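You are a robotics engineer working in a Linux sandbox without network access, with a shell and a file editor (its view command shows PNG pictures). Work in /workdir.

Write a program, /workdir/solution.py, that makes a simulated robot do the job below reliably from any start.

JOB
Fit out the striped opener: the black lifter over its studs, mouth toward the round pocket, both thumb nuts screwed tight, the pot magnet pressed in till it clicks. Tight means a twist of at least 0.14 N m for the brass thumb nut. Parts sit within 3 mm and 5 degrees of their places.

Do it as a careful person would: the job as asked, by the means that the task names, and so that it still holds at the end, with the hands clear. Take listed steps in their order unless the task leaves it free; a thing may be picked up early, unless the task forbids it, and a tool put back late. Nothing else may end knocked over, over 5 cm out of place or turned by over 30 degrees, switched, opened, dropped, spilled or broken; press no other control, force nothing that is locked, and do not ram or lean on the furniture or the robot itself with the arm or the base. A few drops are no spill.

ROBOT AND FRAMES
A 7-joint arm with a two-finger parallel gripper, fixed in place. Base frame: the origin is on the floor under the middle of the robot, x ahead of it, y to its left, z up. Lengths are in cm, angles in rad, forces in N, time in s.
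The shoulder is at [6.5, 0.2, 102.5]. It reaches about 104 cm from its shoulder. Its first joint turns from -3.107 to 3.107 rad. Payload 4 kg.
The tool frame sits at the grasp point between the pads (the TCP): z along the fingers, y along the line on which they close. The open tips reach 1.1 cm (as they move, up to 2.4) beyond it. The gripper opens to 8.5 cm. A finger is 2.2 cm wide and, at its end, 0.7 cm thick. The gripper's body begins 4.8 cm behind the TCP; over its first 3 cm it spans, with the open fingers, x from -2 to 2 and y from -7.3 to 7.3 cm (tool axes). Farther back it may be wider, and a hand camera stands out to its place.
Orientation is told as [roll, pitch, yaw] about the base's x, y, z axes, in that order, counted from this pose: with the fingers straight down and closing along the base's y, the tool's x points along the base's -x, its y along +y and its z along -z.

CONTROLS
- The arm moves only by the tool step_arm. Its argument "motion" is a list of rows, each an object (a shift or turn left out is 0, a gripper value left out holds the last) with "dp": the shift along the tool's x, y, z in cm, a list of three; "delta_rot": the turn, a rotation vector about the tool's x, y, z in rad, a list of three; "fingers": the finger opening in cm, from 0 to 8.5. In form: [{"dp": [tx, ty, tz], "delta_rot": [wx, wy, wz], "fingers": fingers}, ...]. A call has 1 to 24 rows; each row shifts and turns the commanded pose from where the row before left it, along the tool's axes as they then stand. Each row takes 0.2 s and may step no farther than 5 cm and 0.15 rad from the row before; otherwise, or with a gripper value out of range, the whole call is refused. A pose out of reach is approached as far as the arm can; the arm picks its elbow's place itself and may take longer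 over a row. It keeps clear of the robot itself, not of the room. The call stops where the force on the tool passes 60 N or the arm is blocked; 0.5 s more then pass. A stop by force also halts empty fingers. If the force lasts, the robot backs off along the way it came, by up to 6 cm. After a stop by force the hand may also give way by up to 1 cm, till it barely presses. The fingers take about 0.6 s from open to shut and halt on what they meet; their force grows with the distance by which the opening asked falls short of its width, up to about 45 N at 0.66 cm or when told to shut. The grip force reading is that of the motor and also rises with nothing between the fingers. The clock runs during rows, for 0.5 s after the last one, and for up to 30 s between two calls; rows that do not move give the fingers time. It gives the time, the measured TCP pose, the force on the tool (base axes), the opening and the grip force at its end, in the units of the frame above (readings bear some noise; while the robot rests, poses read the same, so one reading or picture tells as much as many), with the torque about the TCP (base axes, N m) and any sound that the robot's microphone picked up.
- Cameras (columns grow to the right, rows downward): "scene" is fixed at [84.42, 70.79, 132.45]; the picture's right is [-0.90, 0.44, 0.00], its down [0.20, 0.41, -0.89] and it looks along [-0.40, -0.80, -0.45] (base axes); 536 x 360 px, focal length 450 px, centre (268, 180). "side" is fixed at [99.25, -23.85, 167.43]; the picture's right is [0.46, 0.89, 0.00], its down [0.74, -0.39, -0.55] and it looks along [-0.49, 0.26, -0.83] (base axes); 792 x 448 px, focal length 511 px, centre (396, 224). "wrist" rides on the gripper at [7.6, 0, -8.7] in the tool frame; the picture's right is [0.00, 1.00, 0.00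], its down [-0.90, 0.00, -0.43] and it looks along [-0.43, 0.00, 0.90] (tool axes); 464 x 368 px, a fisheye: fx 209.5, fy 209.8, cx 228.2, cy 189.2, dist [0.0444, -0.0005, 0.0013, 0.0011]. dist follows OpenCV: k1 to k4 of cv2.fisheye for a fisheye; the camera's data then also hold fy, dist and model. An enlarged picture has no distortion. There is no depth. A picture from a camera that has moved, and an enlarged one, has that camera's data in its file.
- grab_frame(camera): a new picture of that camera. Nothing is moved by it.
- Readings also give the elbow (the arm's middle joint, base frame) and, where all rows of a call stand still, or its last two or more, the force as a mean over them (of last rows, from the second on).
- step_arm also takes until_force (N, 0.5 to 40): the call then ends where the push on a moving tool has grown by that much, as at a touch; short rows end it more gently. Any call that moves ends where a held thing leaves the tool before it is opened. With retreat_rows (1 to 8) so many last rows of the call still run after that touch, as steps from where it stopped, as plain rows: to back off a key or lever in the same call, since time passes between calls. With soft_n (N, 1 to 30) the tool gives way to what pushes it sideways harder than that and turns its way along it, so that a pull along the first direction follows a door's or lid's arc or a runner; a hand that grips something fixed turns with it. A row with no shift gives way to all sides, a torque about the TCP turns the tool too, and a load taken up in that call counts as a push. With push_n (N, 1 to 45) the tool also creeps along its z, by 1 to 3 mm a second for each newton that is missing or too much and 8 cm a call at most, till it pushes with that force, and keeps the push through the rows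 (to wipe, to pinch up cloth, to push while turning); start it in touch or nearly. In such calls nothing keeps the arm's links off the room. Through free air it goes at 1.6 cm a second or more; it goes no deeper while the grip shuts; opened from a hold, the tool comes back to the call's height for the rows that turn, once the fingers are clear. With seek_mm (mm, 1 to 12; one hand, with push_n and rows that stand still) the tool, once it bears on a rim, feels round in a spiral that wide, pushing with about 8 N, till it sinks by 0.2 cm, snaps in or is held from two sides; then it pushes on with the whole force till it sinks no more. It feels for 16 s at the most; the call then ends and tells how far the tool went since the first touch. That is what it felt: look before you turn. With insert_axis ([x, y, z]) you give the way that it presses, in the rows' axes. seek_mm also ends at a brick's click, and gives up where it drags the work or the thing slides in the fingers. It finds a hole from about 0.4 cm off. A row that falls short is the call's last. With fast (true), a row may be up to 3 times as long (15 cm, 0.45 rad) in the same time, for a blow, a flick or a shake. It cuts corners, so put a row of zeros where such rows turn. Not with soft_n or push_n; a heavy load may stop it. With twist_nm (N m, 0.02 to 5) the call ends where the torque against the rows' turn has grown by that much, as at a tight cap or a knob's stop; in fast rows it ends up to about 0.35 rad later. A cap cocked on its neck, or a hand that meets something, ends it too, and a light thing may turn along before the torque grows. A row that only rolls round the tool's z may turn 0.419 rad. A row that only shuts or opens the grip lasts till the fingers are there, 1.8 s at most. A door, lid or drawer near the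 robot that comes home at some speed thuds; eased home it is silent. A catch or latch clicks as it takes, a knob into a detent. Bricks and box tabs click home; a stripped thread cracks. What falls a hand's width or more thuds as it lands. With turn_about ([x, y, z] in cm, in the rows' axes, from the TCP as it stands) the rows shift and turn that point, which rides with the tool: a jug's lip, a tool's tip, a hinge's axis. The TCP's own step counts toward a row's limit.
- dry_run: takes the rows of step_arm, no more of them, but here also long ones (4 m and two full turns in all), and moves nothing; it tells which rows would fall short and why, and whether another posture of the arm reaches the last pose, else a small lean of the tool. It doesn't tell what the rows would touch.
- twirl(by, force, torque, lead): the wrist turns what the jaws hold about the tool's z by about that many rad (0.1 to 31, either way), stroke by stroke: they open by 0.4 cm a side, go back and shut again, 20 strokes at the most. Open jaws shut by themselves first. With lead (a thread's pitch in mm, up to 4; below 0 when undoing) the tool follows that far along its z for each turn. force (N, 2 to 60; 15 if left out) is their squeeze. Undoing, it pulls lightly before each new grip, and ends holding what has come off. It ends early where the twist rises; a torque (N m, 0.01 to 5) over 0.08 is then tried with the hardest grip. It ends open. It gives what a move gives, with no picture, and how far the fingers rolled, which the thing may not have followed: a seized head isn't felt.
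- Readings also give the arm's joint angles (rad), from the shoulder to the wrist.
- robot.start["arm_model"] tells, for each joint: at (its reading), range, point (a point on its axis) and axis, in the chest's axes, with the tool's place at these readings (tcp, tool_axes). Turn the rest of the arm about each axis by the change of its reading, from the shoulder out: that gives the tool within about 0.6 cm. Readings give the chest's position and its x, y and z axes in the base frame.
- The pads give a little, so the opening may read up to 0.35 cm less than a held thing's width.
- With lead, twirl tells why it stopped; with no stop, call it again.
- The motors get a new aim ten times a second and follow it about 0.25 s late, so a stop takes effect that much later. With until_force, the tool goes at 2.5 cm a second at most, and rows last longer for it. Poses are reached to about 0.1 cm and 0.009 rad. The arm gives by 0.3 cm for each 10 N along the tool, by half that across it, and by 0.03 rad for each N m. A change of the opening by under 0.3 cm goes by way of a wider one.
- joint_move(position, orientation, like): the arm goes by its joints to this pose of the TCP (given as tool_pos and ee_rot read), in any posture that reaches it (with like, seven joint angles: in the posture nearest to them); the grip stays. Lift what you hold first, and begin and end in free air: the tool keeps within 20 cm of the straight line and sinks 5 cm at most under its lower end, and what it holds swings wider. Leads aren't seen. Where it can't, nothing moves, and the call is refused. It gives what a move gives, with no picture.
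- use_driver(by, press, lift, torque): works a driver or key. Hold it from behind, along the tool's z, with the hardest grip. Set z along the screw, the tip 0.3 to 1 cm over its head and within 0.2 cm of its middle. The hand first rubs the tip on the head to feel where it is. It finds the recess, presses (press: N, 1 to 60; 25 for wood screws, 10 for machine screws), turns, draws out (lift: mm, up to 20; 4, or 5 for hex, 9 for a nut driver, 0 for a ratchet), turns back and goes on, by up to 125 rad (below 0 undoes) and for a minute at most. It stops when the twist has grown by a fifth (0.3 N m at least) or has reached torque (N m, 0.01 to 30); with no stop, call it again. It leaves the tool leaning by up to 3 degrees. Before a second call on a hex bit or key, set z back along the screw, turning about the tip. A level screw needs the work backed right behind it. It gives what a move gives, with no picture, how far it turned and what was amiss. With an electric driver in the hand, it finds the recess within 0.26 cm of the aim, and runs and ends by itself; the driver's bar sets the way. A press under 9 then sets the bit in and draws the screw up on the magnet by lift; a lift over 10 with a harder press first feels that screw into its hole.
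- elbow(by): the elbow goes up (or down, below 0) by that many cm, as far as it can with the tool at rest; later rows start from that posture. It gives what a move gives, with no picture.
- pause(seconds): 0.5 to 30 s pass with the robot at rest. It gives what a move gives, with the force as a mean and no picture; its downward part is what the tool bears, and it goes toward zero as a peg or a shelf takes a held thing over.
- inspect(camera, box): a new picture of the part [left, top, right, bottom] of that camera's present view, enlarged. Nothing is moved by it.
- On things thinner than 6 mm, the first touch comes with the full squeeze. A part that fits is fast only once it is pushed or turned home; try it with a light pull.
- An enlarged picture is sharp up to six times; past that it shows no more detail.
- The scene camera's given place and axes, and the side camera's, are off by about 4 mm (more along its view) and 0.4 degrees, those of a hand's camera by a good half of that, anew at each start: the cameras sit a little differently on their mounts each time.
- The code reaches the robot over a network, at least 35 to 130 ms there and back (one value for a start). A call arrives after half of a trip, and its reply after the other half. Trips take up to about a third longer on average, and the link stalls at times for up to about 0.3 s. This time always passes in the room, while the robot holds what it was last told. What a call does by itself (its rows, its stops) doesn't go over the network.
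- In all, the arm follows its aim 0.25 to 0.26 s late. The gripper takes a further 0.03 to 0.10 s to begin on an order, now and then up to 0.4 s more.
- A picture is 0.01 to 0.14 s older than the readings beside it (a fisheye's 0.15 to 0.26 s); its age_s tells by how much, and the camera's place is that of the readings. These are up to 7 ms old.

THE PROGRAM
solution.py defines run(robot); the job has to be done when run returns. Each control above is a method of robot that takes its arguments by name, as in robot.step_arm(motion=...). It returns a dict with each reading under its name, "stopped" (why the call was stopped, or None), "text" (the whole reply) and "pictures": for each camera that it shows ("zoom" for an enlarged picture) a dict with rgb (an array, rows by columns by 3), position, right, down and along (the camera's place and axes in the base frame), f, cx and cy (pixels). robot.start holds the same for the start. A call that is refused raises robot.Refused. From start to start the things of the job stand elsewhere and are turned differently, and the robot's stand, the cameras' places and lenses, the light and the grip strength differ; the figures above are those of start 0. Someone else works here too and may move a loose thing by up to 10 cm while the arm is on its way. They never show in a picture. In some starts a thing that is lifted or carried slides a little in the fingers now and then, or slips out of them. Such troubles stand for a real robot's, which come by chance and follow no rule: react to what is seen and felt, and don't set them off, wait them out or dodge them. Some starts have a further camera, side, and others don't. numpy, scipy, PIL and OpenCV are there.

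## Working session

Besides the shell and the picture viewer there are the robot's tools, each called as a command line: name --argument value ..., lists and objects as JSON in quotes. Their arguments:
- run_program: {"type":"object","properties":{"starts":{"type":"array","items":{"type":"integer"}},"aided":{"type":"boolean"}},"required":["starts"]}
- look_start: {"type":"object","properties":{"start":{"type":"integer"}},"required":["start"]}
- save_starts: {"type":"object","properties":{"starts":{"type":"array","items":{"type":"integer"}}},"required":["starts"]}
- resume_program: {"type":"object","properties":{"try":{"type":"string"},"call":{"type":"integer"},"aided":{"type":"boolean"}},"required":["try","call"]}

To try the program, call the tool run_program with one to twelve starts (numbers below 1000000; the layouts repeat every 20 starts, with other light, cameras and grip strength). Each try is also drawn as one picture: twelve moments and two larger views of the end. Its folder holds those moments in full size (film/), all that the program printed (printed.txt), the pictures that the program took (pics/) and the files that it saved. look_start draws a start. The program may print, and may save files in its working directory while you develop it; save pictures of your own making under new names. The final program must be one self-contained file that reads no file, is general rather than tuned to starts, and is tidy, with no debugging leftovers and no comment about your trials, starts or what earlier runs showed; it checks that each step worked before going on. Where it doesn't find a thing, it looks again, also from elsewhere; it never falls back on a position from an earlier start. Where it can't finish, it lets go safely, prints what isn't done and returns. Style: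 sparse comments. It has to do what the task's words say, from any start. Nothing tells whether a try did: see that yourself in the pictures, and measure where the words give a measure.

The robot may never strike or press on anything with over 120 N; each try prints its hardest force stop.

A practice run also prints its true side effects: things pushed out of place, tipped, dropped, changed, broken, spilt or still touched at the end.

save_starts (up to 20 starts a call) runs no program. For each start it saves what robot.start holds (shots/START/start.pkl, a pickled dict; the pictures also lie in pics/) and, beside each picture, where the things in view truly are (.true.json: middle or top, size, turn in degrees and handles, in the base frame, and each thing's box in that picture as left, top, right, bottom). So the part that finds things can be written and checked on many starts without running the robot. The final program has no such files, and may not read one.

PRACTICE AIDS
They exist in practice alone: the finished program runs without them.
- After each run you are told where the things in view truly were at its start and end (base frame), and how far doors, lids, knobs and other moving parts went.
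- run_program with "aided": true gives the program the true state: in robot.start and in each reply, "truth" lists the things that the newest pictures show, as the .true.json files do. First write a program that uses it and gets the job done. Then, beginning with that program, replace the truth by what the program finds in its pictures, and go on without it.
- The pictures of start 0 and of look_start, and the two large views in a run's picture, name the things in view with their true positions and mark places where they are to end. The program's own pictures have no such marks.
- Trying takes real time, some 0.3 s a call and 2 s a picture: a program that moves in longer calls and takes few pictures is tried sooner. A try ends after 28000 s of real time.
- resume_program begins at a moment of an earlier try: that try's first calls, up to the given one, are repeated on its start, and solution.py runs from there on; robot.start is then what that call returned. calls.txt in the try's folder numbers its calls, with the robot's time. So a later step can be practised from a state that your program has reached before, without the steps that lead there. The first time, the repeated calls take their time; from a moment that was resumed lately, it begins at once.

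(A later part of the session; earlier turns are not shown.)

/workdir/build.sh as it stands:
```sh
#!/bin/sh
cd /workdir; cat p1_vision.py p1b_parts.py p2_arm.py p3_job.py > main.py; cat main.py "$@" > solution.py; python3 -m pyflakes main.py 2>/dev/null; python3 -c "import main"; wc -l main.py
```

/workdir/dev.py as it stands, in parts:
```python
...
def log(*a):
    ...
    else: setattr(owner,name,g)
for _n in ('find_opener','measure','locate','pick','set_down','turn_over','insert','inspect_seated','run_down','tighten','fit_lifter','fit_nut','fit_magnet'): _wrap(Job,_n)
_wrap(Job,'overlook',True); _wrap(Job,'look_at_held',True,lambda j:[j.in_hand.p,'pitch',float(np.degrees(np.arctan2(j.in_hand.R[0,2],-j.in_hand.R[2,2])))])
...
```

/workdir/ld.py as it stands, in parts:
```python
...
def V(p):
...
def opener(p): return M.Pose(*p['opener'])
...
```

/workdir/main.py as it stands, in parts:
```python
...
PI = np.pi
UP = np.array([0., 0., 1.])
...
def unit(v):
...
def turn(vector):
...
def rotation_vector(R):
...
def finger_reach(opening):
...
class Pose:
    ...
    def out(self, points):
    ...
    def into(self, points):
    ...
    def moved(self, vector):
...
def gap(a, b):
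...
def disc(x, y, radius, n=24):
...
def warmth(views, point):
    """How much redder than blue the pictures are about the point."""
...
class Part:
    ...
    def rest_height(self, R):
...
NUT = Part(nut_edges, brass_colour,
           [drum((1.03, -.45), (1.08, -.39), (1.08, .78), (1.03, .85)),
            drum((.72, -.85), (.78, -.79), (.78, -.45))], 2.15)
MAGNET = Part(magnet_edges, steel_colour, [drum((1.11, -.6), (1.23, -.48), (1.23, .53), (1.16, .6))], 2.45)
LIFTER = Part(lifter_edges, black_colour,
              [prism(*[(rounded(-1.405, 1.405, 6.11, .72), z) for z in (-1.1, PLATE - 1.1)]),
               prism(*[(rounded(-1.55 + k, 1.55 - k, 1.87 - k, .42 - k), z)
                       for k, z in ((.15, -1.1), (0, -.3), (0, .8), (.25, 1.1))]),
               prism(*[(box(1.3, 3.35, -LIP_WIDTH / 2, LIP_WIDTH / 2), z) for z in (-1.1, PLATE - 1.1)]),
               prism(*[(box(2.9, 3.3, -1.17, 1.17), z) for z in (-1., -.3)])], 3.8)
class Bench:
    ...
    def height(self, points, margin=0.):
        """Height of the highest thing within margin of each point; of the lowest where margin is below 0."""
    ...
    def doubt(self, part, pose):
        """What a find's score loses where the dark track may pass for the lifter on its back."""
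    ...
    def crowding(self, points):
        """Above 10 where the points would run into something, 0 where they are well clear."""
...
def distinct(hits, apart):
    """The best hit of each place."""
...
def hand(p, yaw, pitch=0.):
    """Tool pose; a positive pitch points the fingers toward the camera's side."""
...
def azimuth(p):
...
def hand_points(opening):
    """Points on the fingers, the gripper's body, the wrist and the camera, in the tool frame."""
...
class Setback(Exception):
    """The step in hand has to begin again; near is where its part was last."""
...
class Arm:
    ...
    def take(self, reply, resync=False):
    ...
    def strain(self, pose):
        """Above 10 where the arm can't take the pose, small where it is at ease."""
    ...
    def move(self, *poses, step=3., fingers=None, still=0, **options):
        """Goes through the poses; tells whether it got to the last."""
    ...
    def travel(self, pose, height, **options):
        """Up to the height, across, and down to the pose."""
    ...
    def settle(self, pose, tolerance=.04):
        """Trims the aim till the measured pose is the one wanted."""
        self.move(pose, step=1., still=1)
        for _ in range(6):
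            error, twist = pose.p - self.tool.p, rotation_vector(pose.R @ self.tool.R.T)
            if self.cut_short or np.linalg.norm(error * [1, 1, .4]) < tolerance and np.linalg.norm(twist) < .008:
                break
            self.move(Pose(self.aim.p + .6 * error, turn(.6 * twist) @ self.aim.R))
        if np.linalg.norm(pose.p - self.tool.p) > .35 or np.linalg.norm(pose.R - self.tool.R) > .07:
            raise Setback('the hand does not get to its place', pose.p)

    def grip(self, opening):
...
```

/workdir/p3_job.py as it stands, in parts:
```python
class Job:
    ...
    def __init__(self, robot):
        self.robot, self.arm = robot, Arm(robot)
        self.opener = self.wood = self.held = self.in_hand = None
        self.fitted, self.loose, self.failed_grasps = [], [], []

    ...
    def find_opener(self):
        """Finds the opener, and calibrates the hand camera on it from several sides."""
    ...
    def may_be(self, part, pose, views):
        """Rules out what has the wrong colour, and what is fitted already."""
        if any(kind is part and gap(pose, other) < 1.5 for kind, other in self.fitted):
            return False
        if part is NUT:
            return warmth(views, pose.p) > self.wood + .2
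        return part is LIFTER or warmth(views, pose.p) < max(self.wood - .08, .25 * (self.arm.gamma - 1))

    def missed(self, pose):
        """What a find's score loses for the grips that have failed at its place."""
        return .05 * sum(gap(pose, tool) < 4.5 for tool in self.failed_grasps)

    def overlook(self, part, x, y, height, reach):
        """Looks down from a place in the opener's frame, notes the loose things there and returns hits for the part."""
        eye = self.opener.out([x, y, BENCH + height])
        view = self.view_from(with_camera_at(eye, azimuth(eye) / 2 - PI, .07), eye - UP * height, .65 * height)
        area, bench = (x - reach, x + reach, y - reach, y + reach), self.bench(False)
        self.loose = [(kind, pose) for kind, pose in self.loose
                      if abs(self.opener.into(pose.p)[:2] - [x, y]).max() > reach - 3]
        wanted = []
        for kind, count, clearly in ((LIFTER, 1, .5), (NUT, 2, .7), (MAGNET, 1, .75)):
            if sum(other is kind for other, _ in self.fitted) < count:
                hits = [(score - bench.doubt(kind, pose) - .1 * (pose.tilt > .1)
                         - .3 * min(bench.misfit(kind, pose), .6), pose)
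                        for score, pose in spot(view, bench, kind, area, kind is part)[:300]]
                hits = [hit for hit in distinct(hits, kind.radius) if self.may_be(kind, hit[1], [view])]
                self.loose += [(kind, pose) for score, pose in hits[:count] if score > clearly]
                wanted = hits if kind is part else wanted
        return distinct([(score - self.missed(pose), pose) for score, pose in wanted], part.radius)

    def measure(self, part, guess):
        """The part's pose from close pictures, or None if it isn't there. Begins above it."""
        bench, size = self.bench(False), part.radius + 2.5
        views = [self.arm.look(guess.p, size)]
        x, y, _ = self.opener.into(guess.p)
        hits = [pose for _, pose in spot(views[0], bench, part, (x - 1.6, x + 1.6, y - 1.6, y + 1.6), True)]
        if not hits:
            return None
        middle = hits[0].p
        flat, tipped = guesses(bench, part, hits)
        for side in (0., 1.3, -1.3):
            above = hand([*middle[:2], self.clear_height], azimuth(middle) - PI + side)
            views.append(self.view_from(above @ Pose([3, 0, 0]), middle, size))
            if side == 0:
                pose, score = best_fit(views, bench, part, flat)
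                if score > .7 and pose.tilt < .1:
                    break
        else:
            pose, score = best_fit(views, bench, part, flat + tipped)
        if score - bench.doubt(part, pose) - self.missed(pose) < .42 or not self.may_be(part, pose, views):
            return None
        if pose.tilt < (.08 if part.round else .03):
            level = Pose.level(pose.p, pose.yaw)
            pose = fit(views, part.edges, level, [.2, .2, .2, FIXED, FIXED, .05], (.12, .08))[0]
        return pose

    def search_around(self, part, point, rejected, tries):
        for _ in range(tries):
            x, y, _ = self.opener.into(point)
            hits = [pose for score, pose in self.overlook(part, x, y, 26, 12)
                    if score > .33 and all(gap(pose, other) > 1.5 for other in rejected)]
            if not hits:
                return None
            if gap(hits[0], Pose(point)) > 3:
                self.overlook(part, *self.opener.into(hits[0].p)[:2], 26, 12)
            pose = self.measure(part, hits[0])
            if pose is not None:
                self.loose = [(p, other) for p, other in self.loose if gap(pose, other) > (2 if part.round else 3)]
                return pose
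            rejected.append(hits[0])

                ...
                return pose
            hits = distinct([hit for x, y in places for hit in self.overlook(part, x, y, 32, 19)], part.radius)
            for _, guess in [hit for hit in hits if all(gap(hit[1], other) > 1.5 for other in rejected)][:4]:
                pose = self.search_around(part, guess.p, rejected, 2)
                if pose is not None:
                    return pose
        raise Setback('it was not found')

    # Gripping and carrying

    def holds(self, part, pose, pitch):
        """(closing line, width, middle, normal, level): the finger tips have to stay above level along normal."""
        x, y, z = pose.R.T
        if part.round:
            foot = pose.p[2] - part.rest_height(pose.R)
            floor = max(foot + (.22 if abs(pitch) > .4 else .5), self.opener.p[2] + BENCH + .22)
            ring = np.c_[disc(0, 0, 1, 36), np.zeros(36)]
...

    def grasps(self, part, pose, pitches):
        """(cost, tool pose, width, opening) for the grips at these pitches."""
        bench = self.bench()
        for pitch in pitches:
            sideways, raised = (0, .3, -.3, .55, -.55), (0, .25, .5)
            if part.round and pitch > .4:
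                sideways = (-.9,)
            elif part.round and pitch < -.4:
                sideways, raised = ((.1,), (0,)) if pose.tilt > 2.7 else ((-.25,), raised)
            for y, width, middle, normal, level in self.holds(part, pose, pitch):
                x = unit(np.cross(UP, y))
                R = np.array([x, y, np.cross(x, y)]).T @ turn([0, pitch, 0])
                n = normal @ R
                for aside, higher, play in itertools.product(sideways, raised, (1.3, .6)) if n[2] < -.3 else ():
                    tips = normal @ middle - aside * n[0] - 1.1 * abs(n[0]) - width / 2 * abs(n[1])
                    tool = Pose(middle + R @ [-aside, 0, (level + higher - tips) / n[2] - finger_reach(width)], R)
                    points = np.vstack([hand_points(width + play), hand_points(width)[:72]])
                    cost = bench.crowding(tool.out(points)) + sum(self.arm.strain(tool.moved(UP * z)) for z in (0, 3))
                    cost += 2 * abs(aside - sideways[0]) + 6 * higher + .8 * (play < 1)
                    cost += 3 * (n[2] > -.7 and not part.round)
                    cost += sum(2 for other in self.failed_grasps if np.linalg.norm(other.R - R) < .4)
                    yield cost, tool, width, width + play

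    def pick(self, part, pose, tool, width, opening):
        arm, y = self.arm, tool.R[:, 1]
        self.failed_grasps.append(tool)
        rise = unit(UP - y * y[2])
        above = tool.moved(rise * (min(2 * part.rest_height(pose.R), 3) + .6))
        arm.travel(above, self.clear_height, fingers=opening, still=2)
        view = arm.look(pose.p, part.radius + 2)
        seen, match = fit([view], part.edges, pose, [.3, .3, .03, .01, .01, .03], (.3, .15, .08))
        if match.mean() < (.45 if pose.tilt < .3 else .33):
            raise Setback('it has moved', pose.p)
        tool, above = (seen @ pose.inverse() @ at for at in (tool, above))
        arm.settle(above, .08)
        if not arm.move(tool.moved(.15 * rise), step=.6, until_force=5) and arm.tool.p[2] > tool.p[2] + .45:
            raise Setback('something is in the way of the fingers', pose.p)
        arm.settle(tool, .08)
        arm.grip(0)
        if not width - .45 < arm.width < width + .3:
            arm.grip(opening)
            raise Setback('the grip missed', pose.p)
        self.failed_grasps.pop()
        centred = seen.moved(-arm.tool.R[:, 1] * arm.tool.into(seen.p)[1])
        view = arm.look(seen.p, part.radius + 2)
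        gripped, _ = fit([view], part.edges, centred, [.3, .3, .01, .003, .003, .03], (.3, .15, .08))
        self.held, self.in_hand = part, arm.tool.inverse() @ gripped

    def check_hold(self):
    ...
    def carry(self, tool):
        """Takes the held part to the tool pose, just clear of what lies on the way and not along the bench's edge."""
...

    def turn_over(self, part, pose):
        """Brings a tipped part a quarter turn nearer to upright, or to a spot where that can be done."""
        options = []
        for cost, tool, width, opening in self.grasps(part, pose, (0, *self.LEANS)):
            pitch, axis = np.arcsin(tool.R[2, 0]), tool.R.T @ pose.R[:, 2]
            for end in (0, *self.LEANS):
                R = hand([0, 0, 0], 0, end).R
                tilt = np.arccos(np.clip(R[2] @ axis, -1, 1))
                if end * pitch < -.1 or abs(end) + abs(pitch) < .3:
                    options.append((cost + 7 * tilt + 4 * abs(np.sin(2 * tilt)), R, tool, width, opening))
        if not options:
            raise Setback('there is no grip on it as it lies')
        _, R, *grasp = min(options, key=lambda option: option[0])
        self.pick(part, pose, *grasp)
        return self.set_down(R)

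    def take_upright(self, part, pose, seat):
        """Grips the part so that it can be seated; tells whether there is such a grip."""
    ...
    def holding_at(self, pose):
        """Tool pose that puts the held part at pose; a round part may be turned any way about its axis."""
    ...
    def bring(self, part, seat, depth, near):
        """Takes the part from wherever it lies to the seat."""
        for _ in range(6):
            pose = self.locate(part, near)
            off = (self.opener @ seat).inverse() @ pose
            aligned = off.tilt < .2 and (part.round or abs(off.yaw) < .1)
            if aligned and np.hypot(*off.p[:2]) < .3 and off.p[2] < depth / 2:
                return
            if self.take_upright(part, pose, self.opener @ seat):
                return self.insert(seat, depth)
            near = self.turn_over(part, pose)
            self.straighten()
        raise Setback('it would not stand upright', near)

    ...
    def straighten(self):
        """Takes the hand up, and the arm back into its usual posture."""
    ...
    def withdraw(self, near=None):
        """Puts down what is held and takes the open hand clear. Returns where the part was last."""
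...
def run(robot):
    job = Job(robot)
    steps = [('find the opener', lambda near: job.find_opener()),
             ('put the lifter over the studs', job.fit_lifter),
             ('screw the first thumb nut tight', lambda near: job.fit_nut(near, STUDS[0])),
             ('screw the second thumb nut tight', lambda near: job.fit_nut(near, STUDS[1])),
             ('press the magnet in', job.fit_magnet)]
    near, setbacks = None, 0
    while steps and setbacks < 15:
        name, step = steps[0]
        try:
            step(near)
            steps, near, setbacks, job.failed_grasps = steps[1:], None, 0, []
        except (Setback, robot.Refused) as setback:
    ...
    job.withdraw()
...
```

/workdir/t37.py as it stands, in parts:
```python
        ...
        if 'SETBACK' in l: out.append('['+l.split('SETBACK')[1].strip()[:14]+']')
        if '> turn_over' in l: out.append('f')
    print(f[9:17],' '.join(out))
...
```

View /workdir/pics/o.png

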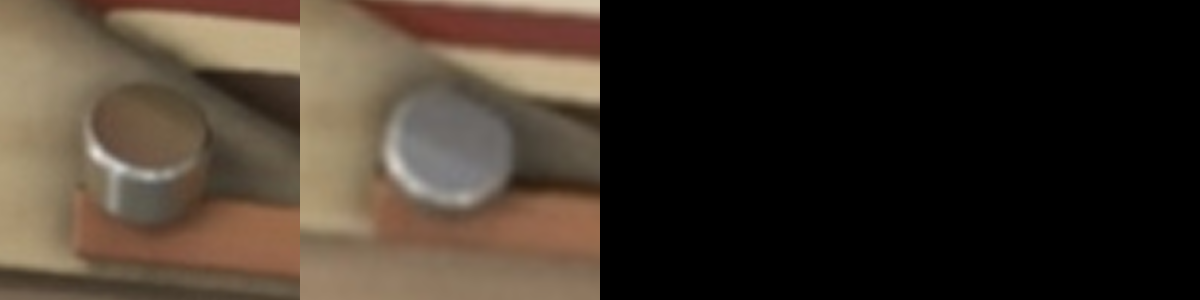

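```bash
cd /workdir && cp p3_job.py p3_job_027.bak && cp p2_arm.py p2_arm_027.bak && python3 - <<'E'
def sub(s,a,b):
    assert s.count(a)==1,(s.count(a),a)
    return s.replace(a,b)
s=open('p2_arm.py').read()
s=sub(s,'''            error, twist = pose.p - self.tool.p, rotation_vector(pose.R @ self.tool.R.T)
            if self.cut_short or''','''            error, twist = pose.p - self.tool.p, rotation_vector(pose.R @ self.tool.R.T)
            if np.linalg.norm(self.reply['ft_force']) > 6:
                raise Setback('something is in the way of the hand', pose.p)
            if self.cut_short or''')
open('p2_arm.py','w').write(s)

s=open('p3_job.py').read()
s=sub(s,'''        return part is LIFTER or warmth(views, pose.p) < max(self.wood - .08, .25 * (self.arm.gamma - 1))

    def missed(self, pose):
        """What a find's score loses for the grips that have failed at its place."""
        return .05 * sum(gap(pose, tool) < 4.5 for tool in self.failed_grasps)
''','''        mirrors = 1.9 < pose.tilt < 2.8
        limit = self.wood + .3 if mirrors else max(self.wood - .08, .25 * (self.arm.gamma - 1))
        return part is LIFTER or warmth(views, pose.p) < limit

    def failed_at(self, pose):
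        """Tool poses of the tries that have come to nothing at this place."""
        return [tool for place, tool in self.failures if gap(pose, place) < 1.5]
''')
s=sub(s,"[(score - self.missed(pose), pose) for score, pose in wanted]","[(score - .05 * len(self.failed_at(pose)), pose) for score, pose in wanted]")
s=sub(s,"- self.missed(pose) < .42 or not self.may_be(part, pose, views):","- .05 * len(self.failed_at(pose)) < .42 or not self.may_be(part, pose, views):")
s=sub(s,'''        if score - bench.doubt(part, pose) - .05 * len(self.failed_at(pose)) < .42 or not self.may_be(part, pose, views):''','''        score -= bench.doubt(part, pose) + .05 * len(self.failed_at(pose))
        if score < .42 or not self.may_be(part, pose, views):''')
a=s.index('    def search_around'); b=s.index('    # Gripping and carrying')
s=s[:a]+'''    def search_around(self, part, lead, rejected, tries):
        """Measures the best hits about lead, itself a hit, till one of them is the part."""
        for _ in range(tries):
            hits = self.overlook(part, *self.opener.into(lead[1].p)[:2], 26, 12) + [lead]
            hits = [pose for score, pose in distinct(hits, part.radius)
                    if score > .33 and all(gap(pose, other) > 1.5 for other in rejected)]
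            if not hits:
                return None
            if gap(hits[0], lead[1]) > 3:
                self.overlook(part, *self.opener.into(hits[0].p)[:2], 26, 12)
            pose = self.measure(part, hits[0])
            if pose is not None:
                self.loose = [(p, other) for p, other in self.loose if gap(pose, other) > (2 if part.round else 3)]
                return pose
            rejected.append(hits[0])

    def locate(self, part, near):
        """Looks where the part was last, then over the whole bench, then again from other places."""
        rejected = []
        pose = None if near is None else self.search_around(part, (0, Pose(near)), rejected, 3)
        for places in self.SWEEPS if pose is None else ():
            hits = distinct([hit for x, y in places for hit in self.overlook(part, x, y, 32, 19)], part.radius)
            for lead in [hit for hit in hits if all(gap(hit[1], other) > 1.5 for other in rejected)][:4]:
                pose = self.search_around(part, lead, rejected, 2)
                if pose is not None:
                    return pose
        if pose is None:
            raise Setback('it was not found')
        return pose

'''+s[b:]
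a=s.index('    def grasps'); b=s.index('        rise = unit(UP - y')
s=s[:a]+'''    def grasps(self, part, pose, pitches):
        """(cost, tool pose, width, opening) for the grips at these pitches. A round part has none that collide."""
        bench, failed, flat = self.bench(), self.failed_at(pose), abs(pose.R[2, 2]) > .9
        for pitch in pitches if len(failed) % 3 < 2 or not part.round else ():
            sideways, raised = (0, .3, -.3, .55, -.55), (0, .25, .5)
            if part.round and abs(pitch) > .4:
                sideways, raised = (-.9 if pitch > 0 else .1 if flat else -.25,), (0,) if flat else raised
            for y, width, middle, normal, level in self.holds(part, pose, pitch):
                x = unit(np.cross(UP, y))
                R = np.array([x, y, np.cross(x, y)]).T @ turn([0, pitch, 0])
                n = normal @ R
                for aside, higher, play in itertools.product(sideways, raised, (1.3, .6)) if n[2] < -.3 else ():
                    tips = normal @ middle - aside * n[0] - 1.1 * abs(n[0]) - width / 2 * abs(n[1])
                    tool = Pose(middle + R @ [-aside, 0, (level + higher - tips) / n[2] - finger_reach(width)], R)
                    points = np.vstack([hand_points(width + play), hand_points(width)[:72]])
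                    cost = bench.crowding(tool.out(points)) + sum(self.arm.strain(tool.moved(UP * z)) for z in (0, 3))
                    if part.round and cost > 15:
                        continue
                    cost += 2 * abs(aside - sideways[0]) + 6 * higher + .8 * (play < 1)
                    cost += 3 * (n[2] > -.7 and not part.round)
                    cost += sum(2 for other in failed if np.linalg.norm(other.R - R) < .4)
                    yield cost, tool, width, width + play

    def pick(self, part, pose, tool, width, opening):
        arm, y = self.arm, tool.R[:, 1]
        self.failures.append((pose, tool))
'''+s[b:]
s=sub(s,"until_force=5) and arm.tool.p[2] > tool.p[2] + .45:","until_force=5):")
s=sub(s,"self.failed_grasps.pop()","self.failures.pop()")
s=sub(s,"self.fitted, self.loose, self.failed_grasps = [], [], []","self.fitted, self.loose, self.failures = [], [], []")
s=sub(s,"job.failed_grasps","job.failures")
s=sub(s,'''    def turn_over(self, part, pose):''','''    def drag_clear(self, part, pose):
        """Draws a cornered part toward open space, with the shut finger tips resting lightly on it."""
        arm, bench, corners = self.arm, self.bench(), pose.out(part.corners)
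        foot, top = corners[:, 2].min(), corners[corners[:, 2] > corners[:, 2].max() - .15].mean(0)

        def hindrance(shift):
            way = pose.p + np.linspace(.15, 1, 7)[:, None] * shift
            walls = sum(np.sum(bench.height(way, margin) > foot + .3) for margin in (.6, 1.2, 1.8, 2.4, 3))
            return walls + 3 * max(-6.5 - self.opener.into(way[-1])[1], 0)

        shift = min(np.c_[disc(0, 0, 3.5), np.zeros(24)], key=hindrance)
        tool = min((hand(top + UP * finger_reach(0), azimuth(shift) + k * PI / 2) for k in range(4)),
                   key=lambda tool: bench.crowding(tool.out(hand_points(0))) + arm.strain(tool))
        self.failures.append((pose, tool))
        arm.travel(tool.moved(UP * 2), self.clear_height, fingers=0)
        arm.settle(tool.moved(UP * .6), .08)
        if arm.move(tool.moved(-.4 * UP), step=.15, until_force=2.5):
            raise Setback('it has moved', pose.p)
        arm.shift(shift, step=.3, push_n=3, until_force=8)
        arm.aim = arm.tool
        return pose.p + shift

    def turn_over(self, part, pose):''')
s=sub(s,'''                if end * pitch < -.1 or abs(end) + abs(pitch) < .3:''','''                if tilt < pose.tilt + .3 and (end * pitch < -.1 or abs(end) + abs(pitch) < .3):''')
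s=sub(s,"            raise Setback('there is no grip on it as it lies')","            return self.drag_clear(part, pose)")
s=sub(s,"        for _ in range(6):\n            pose = self.locate","        for _ in range(8):\n            pose = self.locate")
open('p3_job.py','w').write(s)
E
sed -i "s/'turn_over','insert'/'turn_over','drag_clear','insert'/" dev.py
cat > dev_edge.py <<'E'

# ---------------- drops into corners (development only) ----------------
def _exp(robot):
    job=Job(robot); arm=job.arm; job.find_opener()
    rng=np.random.default_rng(int(abs(job.opener.p[0]*1000+job.opener.p[1]*77+arm.tool.p[2]*100)))
    for part in (MAGNET,NUT)[::int(rng.choice([1,-1]))]:
        near=None; k=0; bad=0; t0=_S['t']
        while bad<8 and _S['t']<t0+900:
            try:
                pose=job.locate(part,near)
                if not job.take_upright(part,pose,job.opener):
                    near=job.turn_over(part,pose); job.straighten(); bad+=.3; continue
                log('RECOVERED')
                if k==3 or _S['t']>t0+450: job.withdraw(); break
                s=rng.choice([1,-1]); x,y=((rng.uniform(-2.5,.5),s*rng.uniform(5.2,7)),(rng.uniform(11.5,14),s*rng.uniform(4,7.5)),(rng.uniform(-9,-4),s*rng.uniform(2.5,4.5)))[rng.choice(3,p=[.7,.15,.15])]
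                at=job.opener@Pose([x,y,rng.uniform(.7,2.5)+part.rest_height(np.eye(3))])
                tool=job.holding_at(at); job.carry(tool); arm.settle(tool,.15); job.check_hold()
                arm.grip(arm.width+1.); job.held=None; text=arm.reply['text']
                arm.shift(UP*4); text+=arm.reply['text']; text+=arm.take(robot.pause(seconds=2))['text']
                near=at.p; k+=1; lost='thud' in text; job.failures=[]; bad=0
                log('EDGE',part,'x %.1f y %.1f h 0.7 j 0 lost %d'%(x,y,lost))
                job.straighten()
                if lost: break
            except (Setback,robot.Refused) as e:
                log('SETBACK',str(e)); near=job.withdraw(getattr(e,'near',None)); bad+=1 if near is not None else 4
    job.withdraw()
_run=_exp
E
./build.sh dev.py dev_edge.py; grep -n "failed_grasps\|missed(" main.py; awk 'length>120' main.py
```

```text
1237 main.py
```

```bash
cd /workdir; sed -i "s/        if '> turn_over' in l: out.append('f')/        if '> turn_over' in l: out.append('f')\n        if '> drag_clear' in l: out[-1]='DRAG'\n        if 'RECOVERED' in l: out.append('ok')\n        if 'Traceback' in l: out.append('CRASH')/" t37.py
```

```text
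(no output)
```

run_program --starts '[340,342,344,348,349,351,353,355,356,358]' --aided true

```text
start 340: the program ran to its end; ended at 1071 s after 596 calls; force stops 0; side effects: none; picture: runs/029_start340/film.png
truly, at the start (base frame, cm): black lifter middle [66.6, -23.4, 84.1], turned -117.0 degrees; brass thumb nut middle [62.5, 16.1, 83.8], turned 11.0 degrees; brass thumb nut middle [62.4, 27.3, 83.8], turned 14.0 degrees; pot magnet middle [72.7, 16.7, 83.6], turned 153.0 degrees; striped opener middle [64.5, -1.5, 85.9], turned -90.0 degrees
truly, at the end (base frame, cm): black lifter middle [66.6, -23.4, 84.1], turned -117.0 degrees; brass thumb nut middle [57.7, 20.5, 83.8], turned 66.0 degrees; brass thumb nut middle [58.7, 0.7, 85.3], turned 14.0 degrees; pot magnet middle [57.4, -26.5, 83.6], turned 77.0 degrees; striped opener middle [64.5, -1.5, 85.8], turned -90.0 degrees; straight bit middle [85.8, 14.3, 83.4], turned -6.0 degrees; sander switch middle [91.8, 3.7, 94.3], slid to 0.0 (shut 0.0, open 1.4); router switch middle [97.0, 15.0, 88.7], turned to -0.0 degrees (shut 0.0, open 30.0); orbital sander middle [92.5, -4.3, 90.3], turned -90.0 degrees; sander fan middle [92.5, -0.5, 84.5], turned to 0.0 degrees (shut 0.0, open 360.0); sander pad middle [92.5, -0.5, 83.7], turned to -0.0 degrees (shut 0.0, open 360.0)
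truly, parts that move: sander switch slides from 0 (shut) to 14 (open) mm: 0 at the start, 0 to 0 on the way, 0 at the end; battery latch turns from 0 (shut) to 60 (open) degrees: 0 at the start, 0 to 0 on the way, 0 at the end; sander pad turns from 0 (shut) to 360 (open) degrees: -0 at the start, -0 to -0 on the way, -0 at the end; router switch turns from 0 (shut) to 30 (open) degrees: -0 at the start, -0 to -0 on the way, -0 at the end; home key slides from 0 (shut) to 3 (open) mm: -0 at the start, -0 to -0 on the way, -0 at the end; bit change key slides from 0 (shut) to 3 (open) mm: -0 at the start, -0 to -0 on the way, -0 at the end; jog forward key slides from 0 (shut) to 3 (open) mm: -0 at the start, -0 to -0 on the way, -0 at the end; bit height handwheel turns from 0 (shut) to 360 (open) degrees: -0 at the start, -0 to -0 on the way, -0 at the end

start 342: the program ran to its end; ended at 1589 s after 841 calls; force stops 0; side effects: none; picture: runs/029_start342/film.png
truly, at the start (base frame, cm): black lifter middle [45.9, -15.1, 84.1], turned -28.0 degrees; brass thumb nut middle [36.2, 33.1, 83.8], turned -95.0 degrees; brass thumb nut middle [40.6, 32.3, 83.8], turned 152.0 degrees; pot magnet middle [48.7, 33.7, 83.6], turned -159.0 degrees; striped opener middle [44.5, 13.5, 85.9], turned -90.0 degrees
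truly, at the end (base frame, cm): black lifter middle [47.8, -17.9, 84.1], turned -21.0 degrees; brass thumb nut middle [41.5, 46.4, 83.8], turned 109.0 degrees; brass thumb nut middle [37.3, 18.2, 85.3], turned -33.0 degrees; pot magnet middle [41.6, 38.6, 83.6], turned 91.0 degrees; straight bit middle [65.8, 29.3, 83.4], turned -6.0 degrees; striped opener middle [44.5, 13.5, 85.8], turned -90.0 degrees; router switch middle [77.0, 30.0, 88.7], turned to -0.0 degrees (shut 0.0, open 30.0); sander switch middle [71.8, 18.7, 94.3], slid to 0.0 (shut 0.0, open 1.4)
truly, parts that move: sander switch slides from 0 (shut) to 14 (open) mm: 0 at the start, 0 to 0 on the way, 0 at the end; battery latch turns from 0 (shut) to 60 (open) degrees: 0 at the start, 0 to 0 on the way, 0 at the end; sander pad turns from 0 (shut) to 360 (open) degrees: -0 at the start, -0 to -0 on the way, -0 at the end; home key slides from 0 (shut) to 3 (open) mm: -0 at the start, -0 to -0 on the way, -0 at the end; router switch turns from 0 (shut) to 30 (open) degrees: -0 at the start, -0 to -0 on the way, -0 at the end; bit change key slides from 0 (shut) to 3 (open) mm: -0 at the start, -0 to -0 on the way, -0 at the end; jog forward key slides from 0 (shut) to 3 (open) mm: -0 at the start, -0 to -0 on the way, -0 at the end; jog down key slides from 0 (shut) to 3 (open) mm: -0 at the start, -0 to -0 on the way, -0 at the end

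start 344: the program ran to its end; ended at 665 s after 395 calls; force stops 0; side effects: none; picture: runs/029_start344/film.png
truly, at the start (base frame, cm): black lifter middle [49.8, -14.0, 84.1], turned -46.0 degrees; brass thumb nut middle [46.0, 35.0, 83.8], turned 172.0 degrees; brass thumb nut middle [38.5, 22.5, 83.8], turned 126.0 degrees; pot magnet middle [40.4, 29.4, 83.6], turned 62.0 degrees; striped opener middle [49.5, 8.5, 85.9], turned -90.0 degrees; sander switch middle [76.8, 13.7, 94.3], slid to 0.0 (shut 0.0, open 1.4); battery pack middle [77.5, 1.1, 93.5], turned -90.0 degrees; battery latch middle [77.5, -2.7, 92.1], turned to 0.0 degrees (shut 0.0, open 60.0); orbital sander middle [77.5, 5.7, 90.3], turned -90.0 degrees; straight bit middle [70.8, 24.3, 83.4], turned -6.0 degrees; sander pad middle [77.5, 9.5, 83.7], turned to -0.0 degrees (shut 0.0, open 360.0); hand brush middle [73.2, -13.0, 86.9], turned -90.0 degrees
truly, at the end (base frame, cm): black lifter middle [49.8, -14.0, 84.1], turned -46.0 degrees; brass thumb nut middle [50.5, 30.5, 83.8], turned 117.0 degrees; brass thumb nut middle [43.3, 10.2, 85.0], turned 156.0 degrees; pot magnet middle [42.3, 30.5, 83.6], turned -12.0 degrees; striped opener middle [49.5, 8.5, 85.9], turned -90.0 degrees; bit height handwheel middle [37.5, 49.0, 74.9], turned to -0.0 degrees (shut 0.0, open 360.0); straight bit middle [70.8, 24.3, 83.4], turned -6.0 degrees; sander switch middle [76.8, 13.7, 94.3], slid to 0.0 (shut 0.0, open 1.4); router switch middle [82.0, 25.0, 88.7], turned to -0.0 degrees (shut 0.0, open 30.0); orbital sander middle [77.5, 5.7, 90.3], turned -90.0 degrees; sander pad middle [77.5, 9.5, 83.7], turned to -0.0 degrees (shut 0.0, open 360.0)
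truly, parts that move: sander switch slides from 0 (shut) to 14 (open) mm: 0 at the start, 0 to 0 on the way, 0 at the end; battery latch turns from 0 (shut) to 60 (open) degrees: 0 at the start, 0 to 0 on the way, 0 at the end; sander pad turns from 0 (shut) to 360 (open) degrees: -0 at the start, -0 to -0 on the way, -0 at the end; router switch turns from 0 (shut) to 30 (open) degrees: -0 at the start, -0 to -0 on the way, -0 at the end; home key slides from 0 (shut) to 3 (open) mm: -0 at the start, -0 to -0 on the way, -0 at the end; jog left key slides from 0 (shut) to 3 (open) mm: -0 at the start, -0 to -0 on the way, -0 at the end; bit height handwheel turns from 0 (shut) to 360 (open) degrees: -0 at the start, -0 to -0 on the way, -0 at the end; infeed fence knob turns from 0 (shut) to 180 (open) degrees: 0 at the start, 0 to 0 on the way, 0 at the end

start 348: the program ran to its end; ended at 699 s after 374 calls; force stops 0; side effects: none; picture: runs/029_start348/film.png
truly, at the start (base frame, cm): black lifter middle [51.5, -19.7, 84.1], turned 165.0 degrees; brass thumb nut middle [46.1, 34.7, 83.8], turned -125.0 degrees; brass thumb nut middle [45.2, 25.1, 83.8], turned 137.0 degrees; pot magnet middle [51.4, 29.8, 83.6], turned 70.0 degrees; bit height handwheel middle [37.5, 44.0, 74.9], turned to -0.0 degrees (shut 0.0, open 360.0); striped opener middle [49.5, 3.5, 85.9], turned -90.0 degrees
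truly, at the end (base frame, cm): black lifter middle [51.5, -19.7, 84.1], turned 165.0 degrees; brass thumb nut middle [42.6, -21.3, 83.8], turned -15.0 degrees; brass thumb nut middle [45.2, 25.1, 83.8], turned 137.0 degrees; pot magnet middle [54.6, 25.5, 83.6], turned -36.0 degrees; straight bit middle [70.8, 19.3, 83.4], turned -6.0 degrees; striped opener middle [49.5, 3.5, 85.9], turned -90.0 degrees; router switch middle [82.0, 20.0, 88.7], turned to -0.0 degrees (shut 0.0, open 30.0); orbital sander middle [77.5, 0.7, 90.3], turned -90.0 degrees; sander pad middle [77.5, 4.5, 83.7], turned to -0.0 degrees (shut 0.0, open 360.0); bit height handwheel middle [37.5, 44.0, 74.9], turned to -0.0 degrees (shut 0.0, open 360.0); battery pack middle [77.5, -3.9, 93.5], turned -90.0 degrees; battery latch middle [77.5, -7.7, 92.1], turned to 0.0 degrees (shut 0.0, open 60.0); infeed featherboard knob middle [86.6, 53.0, 91.8], turned to 0.0 degrees (shut 0.0, open 180.0); infeed featherboard middle [88.8, 53.1, 90.7], slid to 0.0 (shut 0.0, open 2.2)
truly, parts that move: bit height handwheel turns from 0 (shut) to 360 (open) degrees: -0 at the start, -0 to -0 on the way, -0 at the end; battery latch turns from 0 (shut) to 60 (open) degrees: 0 at the start, 0 to 0 on the way, 0 at the end; sander pad turns from 0 (shut) to 360 (open) degrees: -0 at the start, -0 to -0 on the way, -0 at the end; router switch turns from 0 (shut) to 30 (open) degrees: -0 at the start, -0 to -0 on the way, -0 at the end; sander switch slides from 0 (shut) to 14 (open) mm: 0 at the start, 0 to 0 on the way, 0 at the end; home key slides from 0 (shut) to 3 (open) mm: -0 at the start, -0 to -0 on the way, -0 at the end; bit change key slides from 0 (shut) to 3 (open) mm: -0 at the start, -0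 to -0 on the way, -0 at the end; jog forward key slides from 0 (shut) to 3 (open) mm: -0 at the start, -0 to -0 on the way, -0 at the end

start 349: the program ran to its end; ended at 922 s after 484 calls; force stops 0; side effects: none; picture: runs/029_start349/film.png
truly, at the start (base frame, cm): black lifter middle [63.9, -16.9, 84.1], turned -84.0 degrees; brass thumb nut middle [47.7, 38.4, 83.8], turned -161.0 degrees; brass thumb nut middle [52.4, -9.7, 83.8], turned -17.0 degrees; pot magnet middle [43.6, 18.1, 83.6], turned -79.0 degrees; striped opener middle [54.5, 8.5, 85.9], turned -90.0 degrees; straight bit middle [75.8, 24.3, 83.4], turned -6.0 degrees; sander switch middle [81.8, 13.7, 94.3], slid to 0.0 (shut 0.0, open 1.4)
truly, at the end (base frame, cm): black lifter middle [63.9, -16.9, 84.1], turned -84.0 degrees; brass thumb nut middle [47.5, 37.6, 83.8], turned 81.0 degrees; brass thumb nut middle [52.4, -9.7, 83.8], turned -17.0 degrees; pot magnet middle [47.9, 31.0, 83.6], turned 66.0 degrees; bit height handwheel middle [42.5, 49.0, 74.9], turned to -0.0 degrees (shut 0.0, open 360.0); striped opener middle [54.5, 8.5, 85.8], turned -90.0 degrees; straight bit middle [75.8, 24.3, 83.4], turned -6.0 degrees; sander switch middle [81.8, 13.7, 94.3], slid to 0.0 (shut 0.0, open 1.4); router switch middle [87.0, 25.0, 88.7], turned to -0.0 degrees (shut 0.0, open 30.0)
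truly, parts that move: sander switch slides from 0 (shut) to 14 (open) mm: 0 at the start, 0 to 0 on the way, 0 at the end; battery latch turns from 0 (shut) to 60 (open) degrees: 0 at the start, 0 to 0 on the way, 0 at the end; sander pad turns from 0 (shut) to 360 (open) degrees: -0 at the start, -0 to -0 on the way, -0 at the end; router switch turns from 0 (shut) to 30 (open) degrees: -0 at the start, -0 to -0 on the way, -0 at the end; home key slides from 0 (shut) to 3 (open) mm: -0 at the start, -0 to -0 on the way, -0 at the end; bit change key slides from 0 (shut) to 3 (open) mm: -0 at the start, -0 to -0 on the way, -0 at the end; jog forward key slides from 0 (shut) to 3 (open) mm: -0 at the start, -0 to -0 on the way, -0 at the end; bit height handwheel turns from 0 (shut) to 360 (open) degrees: -0 at the start, -0 to -0 on the way, -0 at the end

start 351: the program ran to its end; ended at 1040 s after 525 calls; force stops 0; side effects: none; picture: runs/029_start351/film.png
truly, at the start (base frame, cm): black lifter middle [57.1, -14.7, 84.1], turned -54.0 degrees; brass thumb nut middle [56.9, 39.1, 83.8], turned 176.0 degrees; brass thumb nut middle [65.3, 30.6, 83.8], turned -151.0 degrees; pot magnet middle [47.7, 13.3, 83.6], turned -36.0 degrees; bit height handwheel middle [47.5, 49.0, 74.9], turned to -0.0 degrees (shut 0.0, open 360.0); striped opener middle [59.5, 8.5, 85.9], turned -90.0 degrees
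truly, at the end (base frame, cm): black lifter middle [57.1, -14.7, 84.1], turned -54.0 degrees; brass thumb nut middle [52.5, 37.6, 83.8], turned 129.0 degrees; brass thumb nut middle [60.6, 30.7, 84.1], turned 47.0 degrees; pot magnet middle [52.6, 30.6, 83.6], turned -131.0 degrees; bit height handwheel middle [47.5, 49.0, 74.9], turned to -0.0 degrees (shut 0.0, open 360.0); straight bit middle [80.8, 24.3, 83.4], turned -6.0 degrees; striped opener middle [59.5, 8.5, 85.8], turned -90.0 degrees; sander switch middle [86.8, 13.7, 94.3], slid to 0.0 (shut 0.0, open 1.4); router switch middle [92.0, 25.0, 88.7], turned to -0.0 degrees (shut 0.0, open 30.0)
truly, parts that move: bit height handwheel turns from 0 (shut) to 360 (open) degrees: -0 at the start, -0 to -0 on the way, -0 at the end; sander switch slides from 0 (shut) to 14 (open) mm: 0 at the start, 0 to 0 on the way, 0 at the end; battery latch turns from 0 (shut) to 60 (open) degrees: 0 at the start, 0 to 0 on the way, 0 at the end; sander pad turns from 0 (shut) to 360 (open) degrees: -0 at the start, -0 to -0 on the way, -0 at the end; router switch turns from 0 (shut) to 30 (open) degrees: -0 at the start, -0 to -0 on the way, -0 at the end; home key slides from 0 (shut) to 3 (open) mm: -0 at the start, -0 to -0 on the way, -0 at the end; bit change key slides from 0 (shut) to 3 (open) mm: -0 at the start, -0 to -0 on the way, -0 at the end; jog forward key slides from 0 (shut) to 3 (open) mm: -0 at the start, -0 to -0 on the way, -0 at the end

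start 353: the program ran to its end; ended at 767 s after 427 calls; force stops 0; side effects: none; picture: runs/029_start353/film.png
truly, at the start (base frame, cm): black lifter middle [50.5, -27.2, 84.1], turned -134.0 degrees; brass thumb nut middle [43.7, 19.3, 83.8], turned 12.0 degrees; brass thumb nut middle [60.3, 25.0, 83.8], turned 6.0 degrees; pot magnet middle [44.0, 28.0, 83.6], turned 39.0 degrees; striped opener middle [49.5, -1.5, 85.9], turned -90.0 degrees; bit height handwheel middle [37.5, 39.0, 74.9], turned to -0.0 degrees (shut 0.0, open 360.0)
truly, at the end (base frame, cm): black lifter middle [50.5, -27.2, 84.1], turned -134.0 degrees; brass thumb nut middle [43.7, 19.3, 83.8], turned 12.0 degrees; brass thumb nut middle [57.5, 20.5, 83.8], turned 120.0 degrees; pot magnet middle [50.4, 20.5, 83.6], turned 63.0 degrees; straight bit middle [70.8, 14.3, 83.4], turned -6.0 degrees; sander switch middle [76.8, 3.7, 94.3], slid to 0.0 (shut 0.0, open 1.4); router switch middle [82.0, 15.0, 88.7], turned to -0.0 degrees (shut 0.0, open 30.0); striped opener middle [49.5, -1.5, 85.8], turned -90.0 degrees; orbital sander middle [77.5, -4.3, 90.3], turned -90.0 degrees; sander pad middle [77.5, -0.5, 83.7], turned to -0.0 degrees (shut 0.0, open 360.0); battery pack middle [77.5, -8.9, 93.5], turned -90.0 degrees; bit height handwheel middle [37.5, 39.0, 74.9], turned to -0.0 degrees (shut 0.0, open 360.0); battery latch middle [77.5, -12.7, 92.1], turned to 0.0 degrees (shut 0.0, open 60.0); infeed featherboard knob middle [86.6, 48.0, 91.8], turned to 0.0 degrees (shut 0.0, open 180.0); infeed fence knob middle [95.5, 31.0, 85.9], turned to 0.0 degrees (shut 0.0, open 180.0); infeed featherboard middle [88.8, 48.1, 90.7], slid to 0.0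 (shut 0.0, open 2.2)
truly, parts that move: bit height handwheel turns from 0 (shut) to 360 (open) degrees: -0 at the start, -0 to -0 on the way, -0 at the end; sander switch slides from 0 (shut) to 14 (open) mm: 0 at the start, 0 to 0 on the way, 0 at the end; battery latch turns from 0 (shut) to 60 (open) degrees: 0 at the start, 0 to 0 on the way, 0 at the end; sander pad turns from 0 (shut) to 360 (open) degrees: -0 at the start, -0 to -0 on the way, -0 at the end; router switch turns from 0 (shut) to 30 (open) degrees: -0 at the start, -0 to -0 on the way, -0 at the end; home key slides from 0 (shut) to 3 (open) mm: -0 at the start, -0 to -0 on the way, -0 at the end; bit change key slides from 0 (shut) to 3 (open) mm: -0 at the start, -0 to -0 on the way, -0 at the end; jog forward key slides from 0 (shut) to 3 (open) mm: -0 at the start, -0 to -0 on the way, -0 at the end

start 355: the program ran to its end; ended at 1137 s after 595 calls; force stops 1, the hardest at 60 N; side effects: none; picture: runs/029_start355/film.png
truly, at the start (base frame, cm): black lifter middle [50.1, -17.7, 84.1], turned 105.0 degrees; brass thumb nut middle [46.1, 28.3, 83.8], turned -100.0 degrees; brass thumb nut middle [42.7, 23.7, 83.8], turned -76.0 degrees; pot magnet middle [37.6, 20.6, 83.6], turned 48.0 degrees; striped opener middle [49.5, 3.5, 85.9], turned -90.0 degrees
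truly, at the end (base frame, cm): black lifter middle [42.8, -23.9, 84.1], turned 109.0 degrees; brass thumb nut middle [54.5, 25.5, 83.8], turned 39.0 degrees; brass thumb nut middle [14.9, -6.6, 5.7], turned 41.0 degrees; pot magnet middle [42.5, 25.3, 83.6], turned 143.0 degrees; striped opener middle [49.5, 3.5, 85.8], turned -90.0 degrees; bit height handwheel middle [37.5, 44.0, 74.9], turned to -0.0 degrees (shut 0.0, open 360.0); straight bit middle [70.8, 19.3, 83.4], turned -6.0 degrees; orbital sander middle [77.5, 0.7, 90.3], turned -90.0 degrees; sander pad middle [77.5, 4.5, 83.7], turned to -0.0 degrees (shut 0.0, open 360.0)
truly, parts that move: battery latch turns from 0 (shut) to 60 (open) degrees: 0 at the start, 0 to 0 on the way, 0 at the end; sander pad turns from 0 (shut) to 360 (open) degrees: -0 at the start, -0 to -0 on the way, -0 at the end; router switch turns from 0 (shut) to 30 (open) degrees: -0 at the start, -0 to -0 on the way, -0 at the end; sander switch slides from 0 (shut) to 14 (open) mm: 0 at the start, 0 to 0 on the way, 0 at the end; home key slides from 0 (shut) to 3 (open) mm: -0 at the start, -0 to -0 on the way, -0 at the end; jog left key slides from 0 (shut) to 3 (open) mm: -0 at the start, -0 to -0 on the way, -0 at the end; bit height handwheel turns from 0 (shut) to 360 (open) degrees: -0 at the start, -0 to -0 on the way, -0 at the end; infeed featherboard slides from 0 (shut) to 22 (open) mm: 0 at the start, 0 to 0 on the way, 0 at the end

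start 356: the program ran to its end; ended at 1091 s after 587 calls; force stops 0; side effects: none; picture: runs/029_start356/film.png
truly, at the start (base frame, cm): black lifter middle [57.6, -19.4, 84.1], turned -113.0 degrees; brass thumb nut middle [60.4, 30.2, 83.8], turned -151.0 degrees; brass thumb nut middle [56.2, 37.9, 83.8], turned -105.0 degrees; pot magnet middle [52.0, 22.1, 83.6], turned 75.0 degrees
truly, at the end (base frame, cm): black lifter middle [57.6, -19.4, 84.1], turned -113.0 degrees; brass thumb nut middle [60.4, 30.2, 83.8], turned -151.0 degrees; brass thumb nut middle [42.6, 26.0, 83.8], turned 177.0 degrees; pot magnet middle [50.3, 32.9, 83.6], turned -44.0 degrees; bit height handwheel middle [37.5, 44.0, 74.9], turned to -0.0 degrees (shut 0.0, open 360.0); straight bit middle [70.8, 19.3, 83.4], turned -6.0 degrees; striped opener middle [49.5, 3.5, 85.9], turned -90.0 degrees; router switch middle [82.0, 20.0, 88.7], turned to -0.0 degrees (shut 0.0, open 30.0); sander switch middle [76.8, 8.7, 94.3], slid to 0.0 (shut 0.0, open 1.4); orbital sander middle [77.5, 0.7, 90.3], turned -90.0 degrees; sander pad middle [77.5, 4.5, 83.7], turned to -0.0 degrees (shut 0.0, open 360.0); infeed featherboard middle [88.8, 53.1, 90.7], slid to 0.0 (shut 0.0, open 2.2)
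truly, parts that move: sander switch slides from 0 (shut) to 14 (open) mm: 0 at the start, 0 to 0 on the way, 0 at the end; sander pad turns from 0 (shut) to 360 (open) degrees: -0 at the start, -0 to -0 on the way, -0 at the end; router switch turns from 0 (shut) to 30 (open) degrees: -0 at the start, -0 to -0 on the way, -0 at the end; battery latch turns from 0 (shut) to 60 (open) degrees: 0 at the start, 0 to 0 on the way, 0 at the end; home key slides from 0 (shut) to 3 (open) mm: -0 at the start, -0 to -0 on the way, -0 at the end; bit change key slides from 0 (shut) to 3 (open) mm: -0 at the start, -0 to -0 on the way, -0 at the end; jog forward key slides from 0 (shut) to 3 (open) mm: -0 at the start, -0 to -0 on the way, -0 at the end; jog down key slides from 0 (shut) to 3 (open) mm: -0 at the start, -0 to -0 on the way, -0 at the end

start 358: the program ran to its end; ended at 1109 s after 624 calls; force stops 0; side effects: none; picture: runs/029_start358/film.png
truly, at the start (base frame, cm): black lifter middle [56.2, -13.8, 84.1], turned -91.0 degrees; brass thumb nut middle [68.1, 27.0, 83.8], turned 9.0 degrees; brass thumb nut middle [63.3, 29.2, 83.8], turned -90.0 degrees; pot magnet middle [51.4, 29.0, 83.6], turned 169.0 degrees; striped opener middle [59.5, 8.5, 85.9], turned -90.0 degrees
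truly, at the end (base frame, cm): black lifter middle [56.2, -13.8, 84.1], turned -91.0 degrees; brass thumb nut middle [52.4, 37.7, 83.8], turned 98.0 degrees; brass thumb nut middle [61.0, 32.6, 84.1], turned -85.0 degrees; pot magnet middle [52.5, 30.5, 83.6], turned -176.0 degrees; bit height handwheel middle [47.5, 49.0, 74.9], turned to -0.0 degrees (shut 0.0, open 360.0); striped opener middle [59.5, 8.5, 85.8], turned -90.0 degrees; straight bit middle [80.8, 24.3, 83.4], turned -6.0 degrees; sander switch middle [86.8, 13.7, 94.3], slid to 0.0 (shut 0.0, open 1.4); router switch middle [92.0, 25.0, 88.7], turned to -0.0 degrees (shut 0.0, open 30.0)
truly, parts that move: sander switch slides from 0 (shut) to 14 (open) mm: 0 at the start, 0 to 0 on the way, 0 at the end; battery latch turns from 0 (shut) to 60 (open) degrees: 0 at the start, 0 to 0 on the way, 0 at the end; sander pad turns from 0 (shut) to 360 (open) degrees: -0 at the start, -0 to -0 on the way, -0 at the end; router switch turns from 0 (shut) to 30 (open) degrees: -0 at the start, -0 to -0 on the way, -0 at the end; bit change key slides from 0 (shut) to 3 (open) mm: -0 at the start, -0 to -0 on the way, -0 at the end; jog forward key slides from 0 (shut) to 3 (open) mm: -0 at the start, -0 to -0 on the way, -0 at the end; jog down key slides from 0 (shut) to 3 (open) mm: -0 at the start, -0 to -0 on the way, -0 at the end; bit height handwheel turns from 0 (shut) to 360 (open) degrees: -0 at the start, -0 to -0 on the way, -0 at the end
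```

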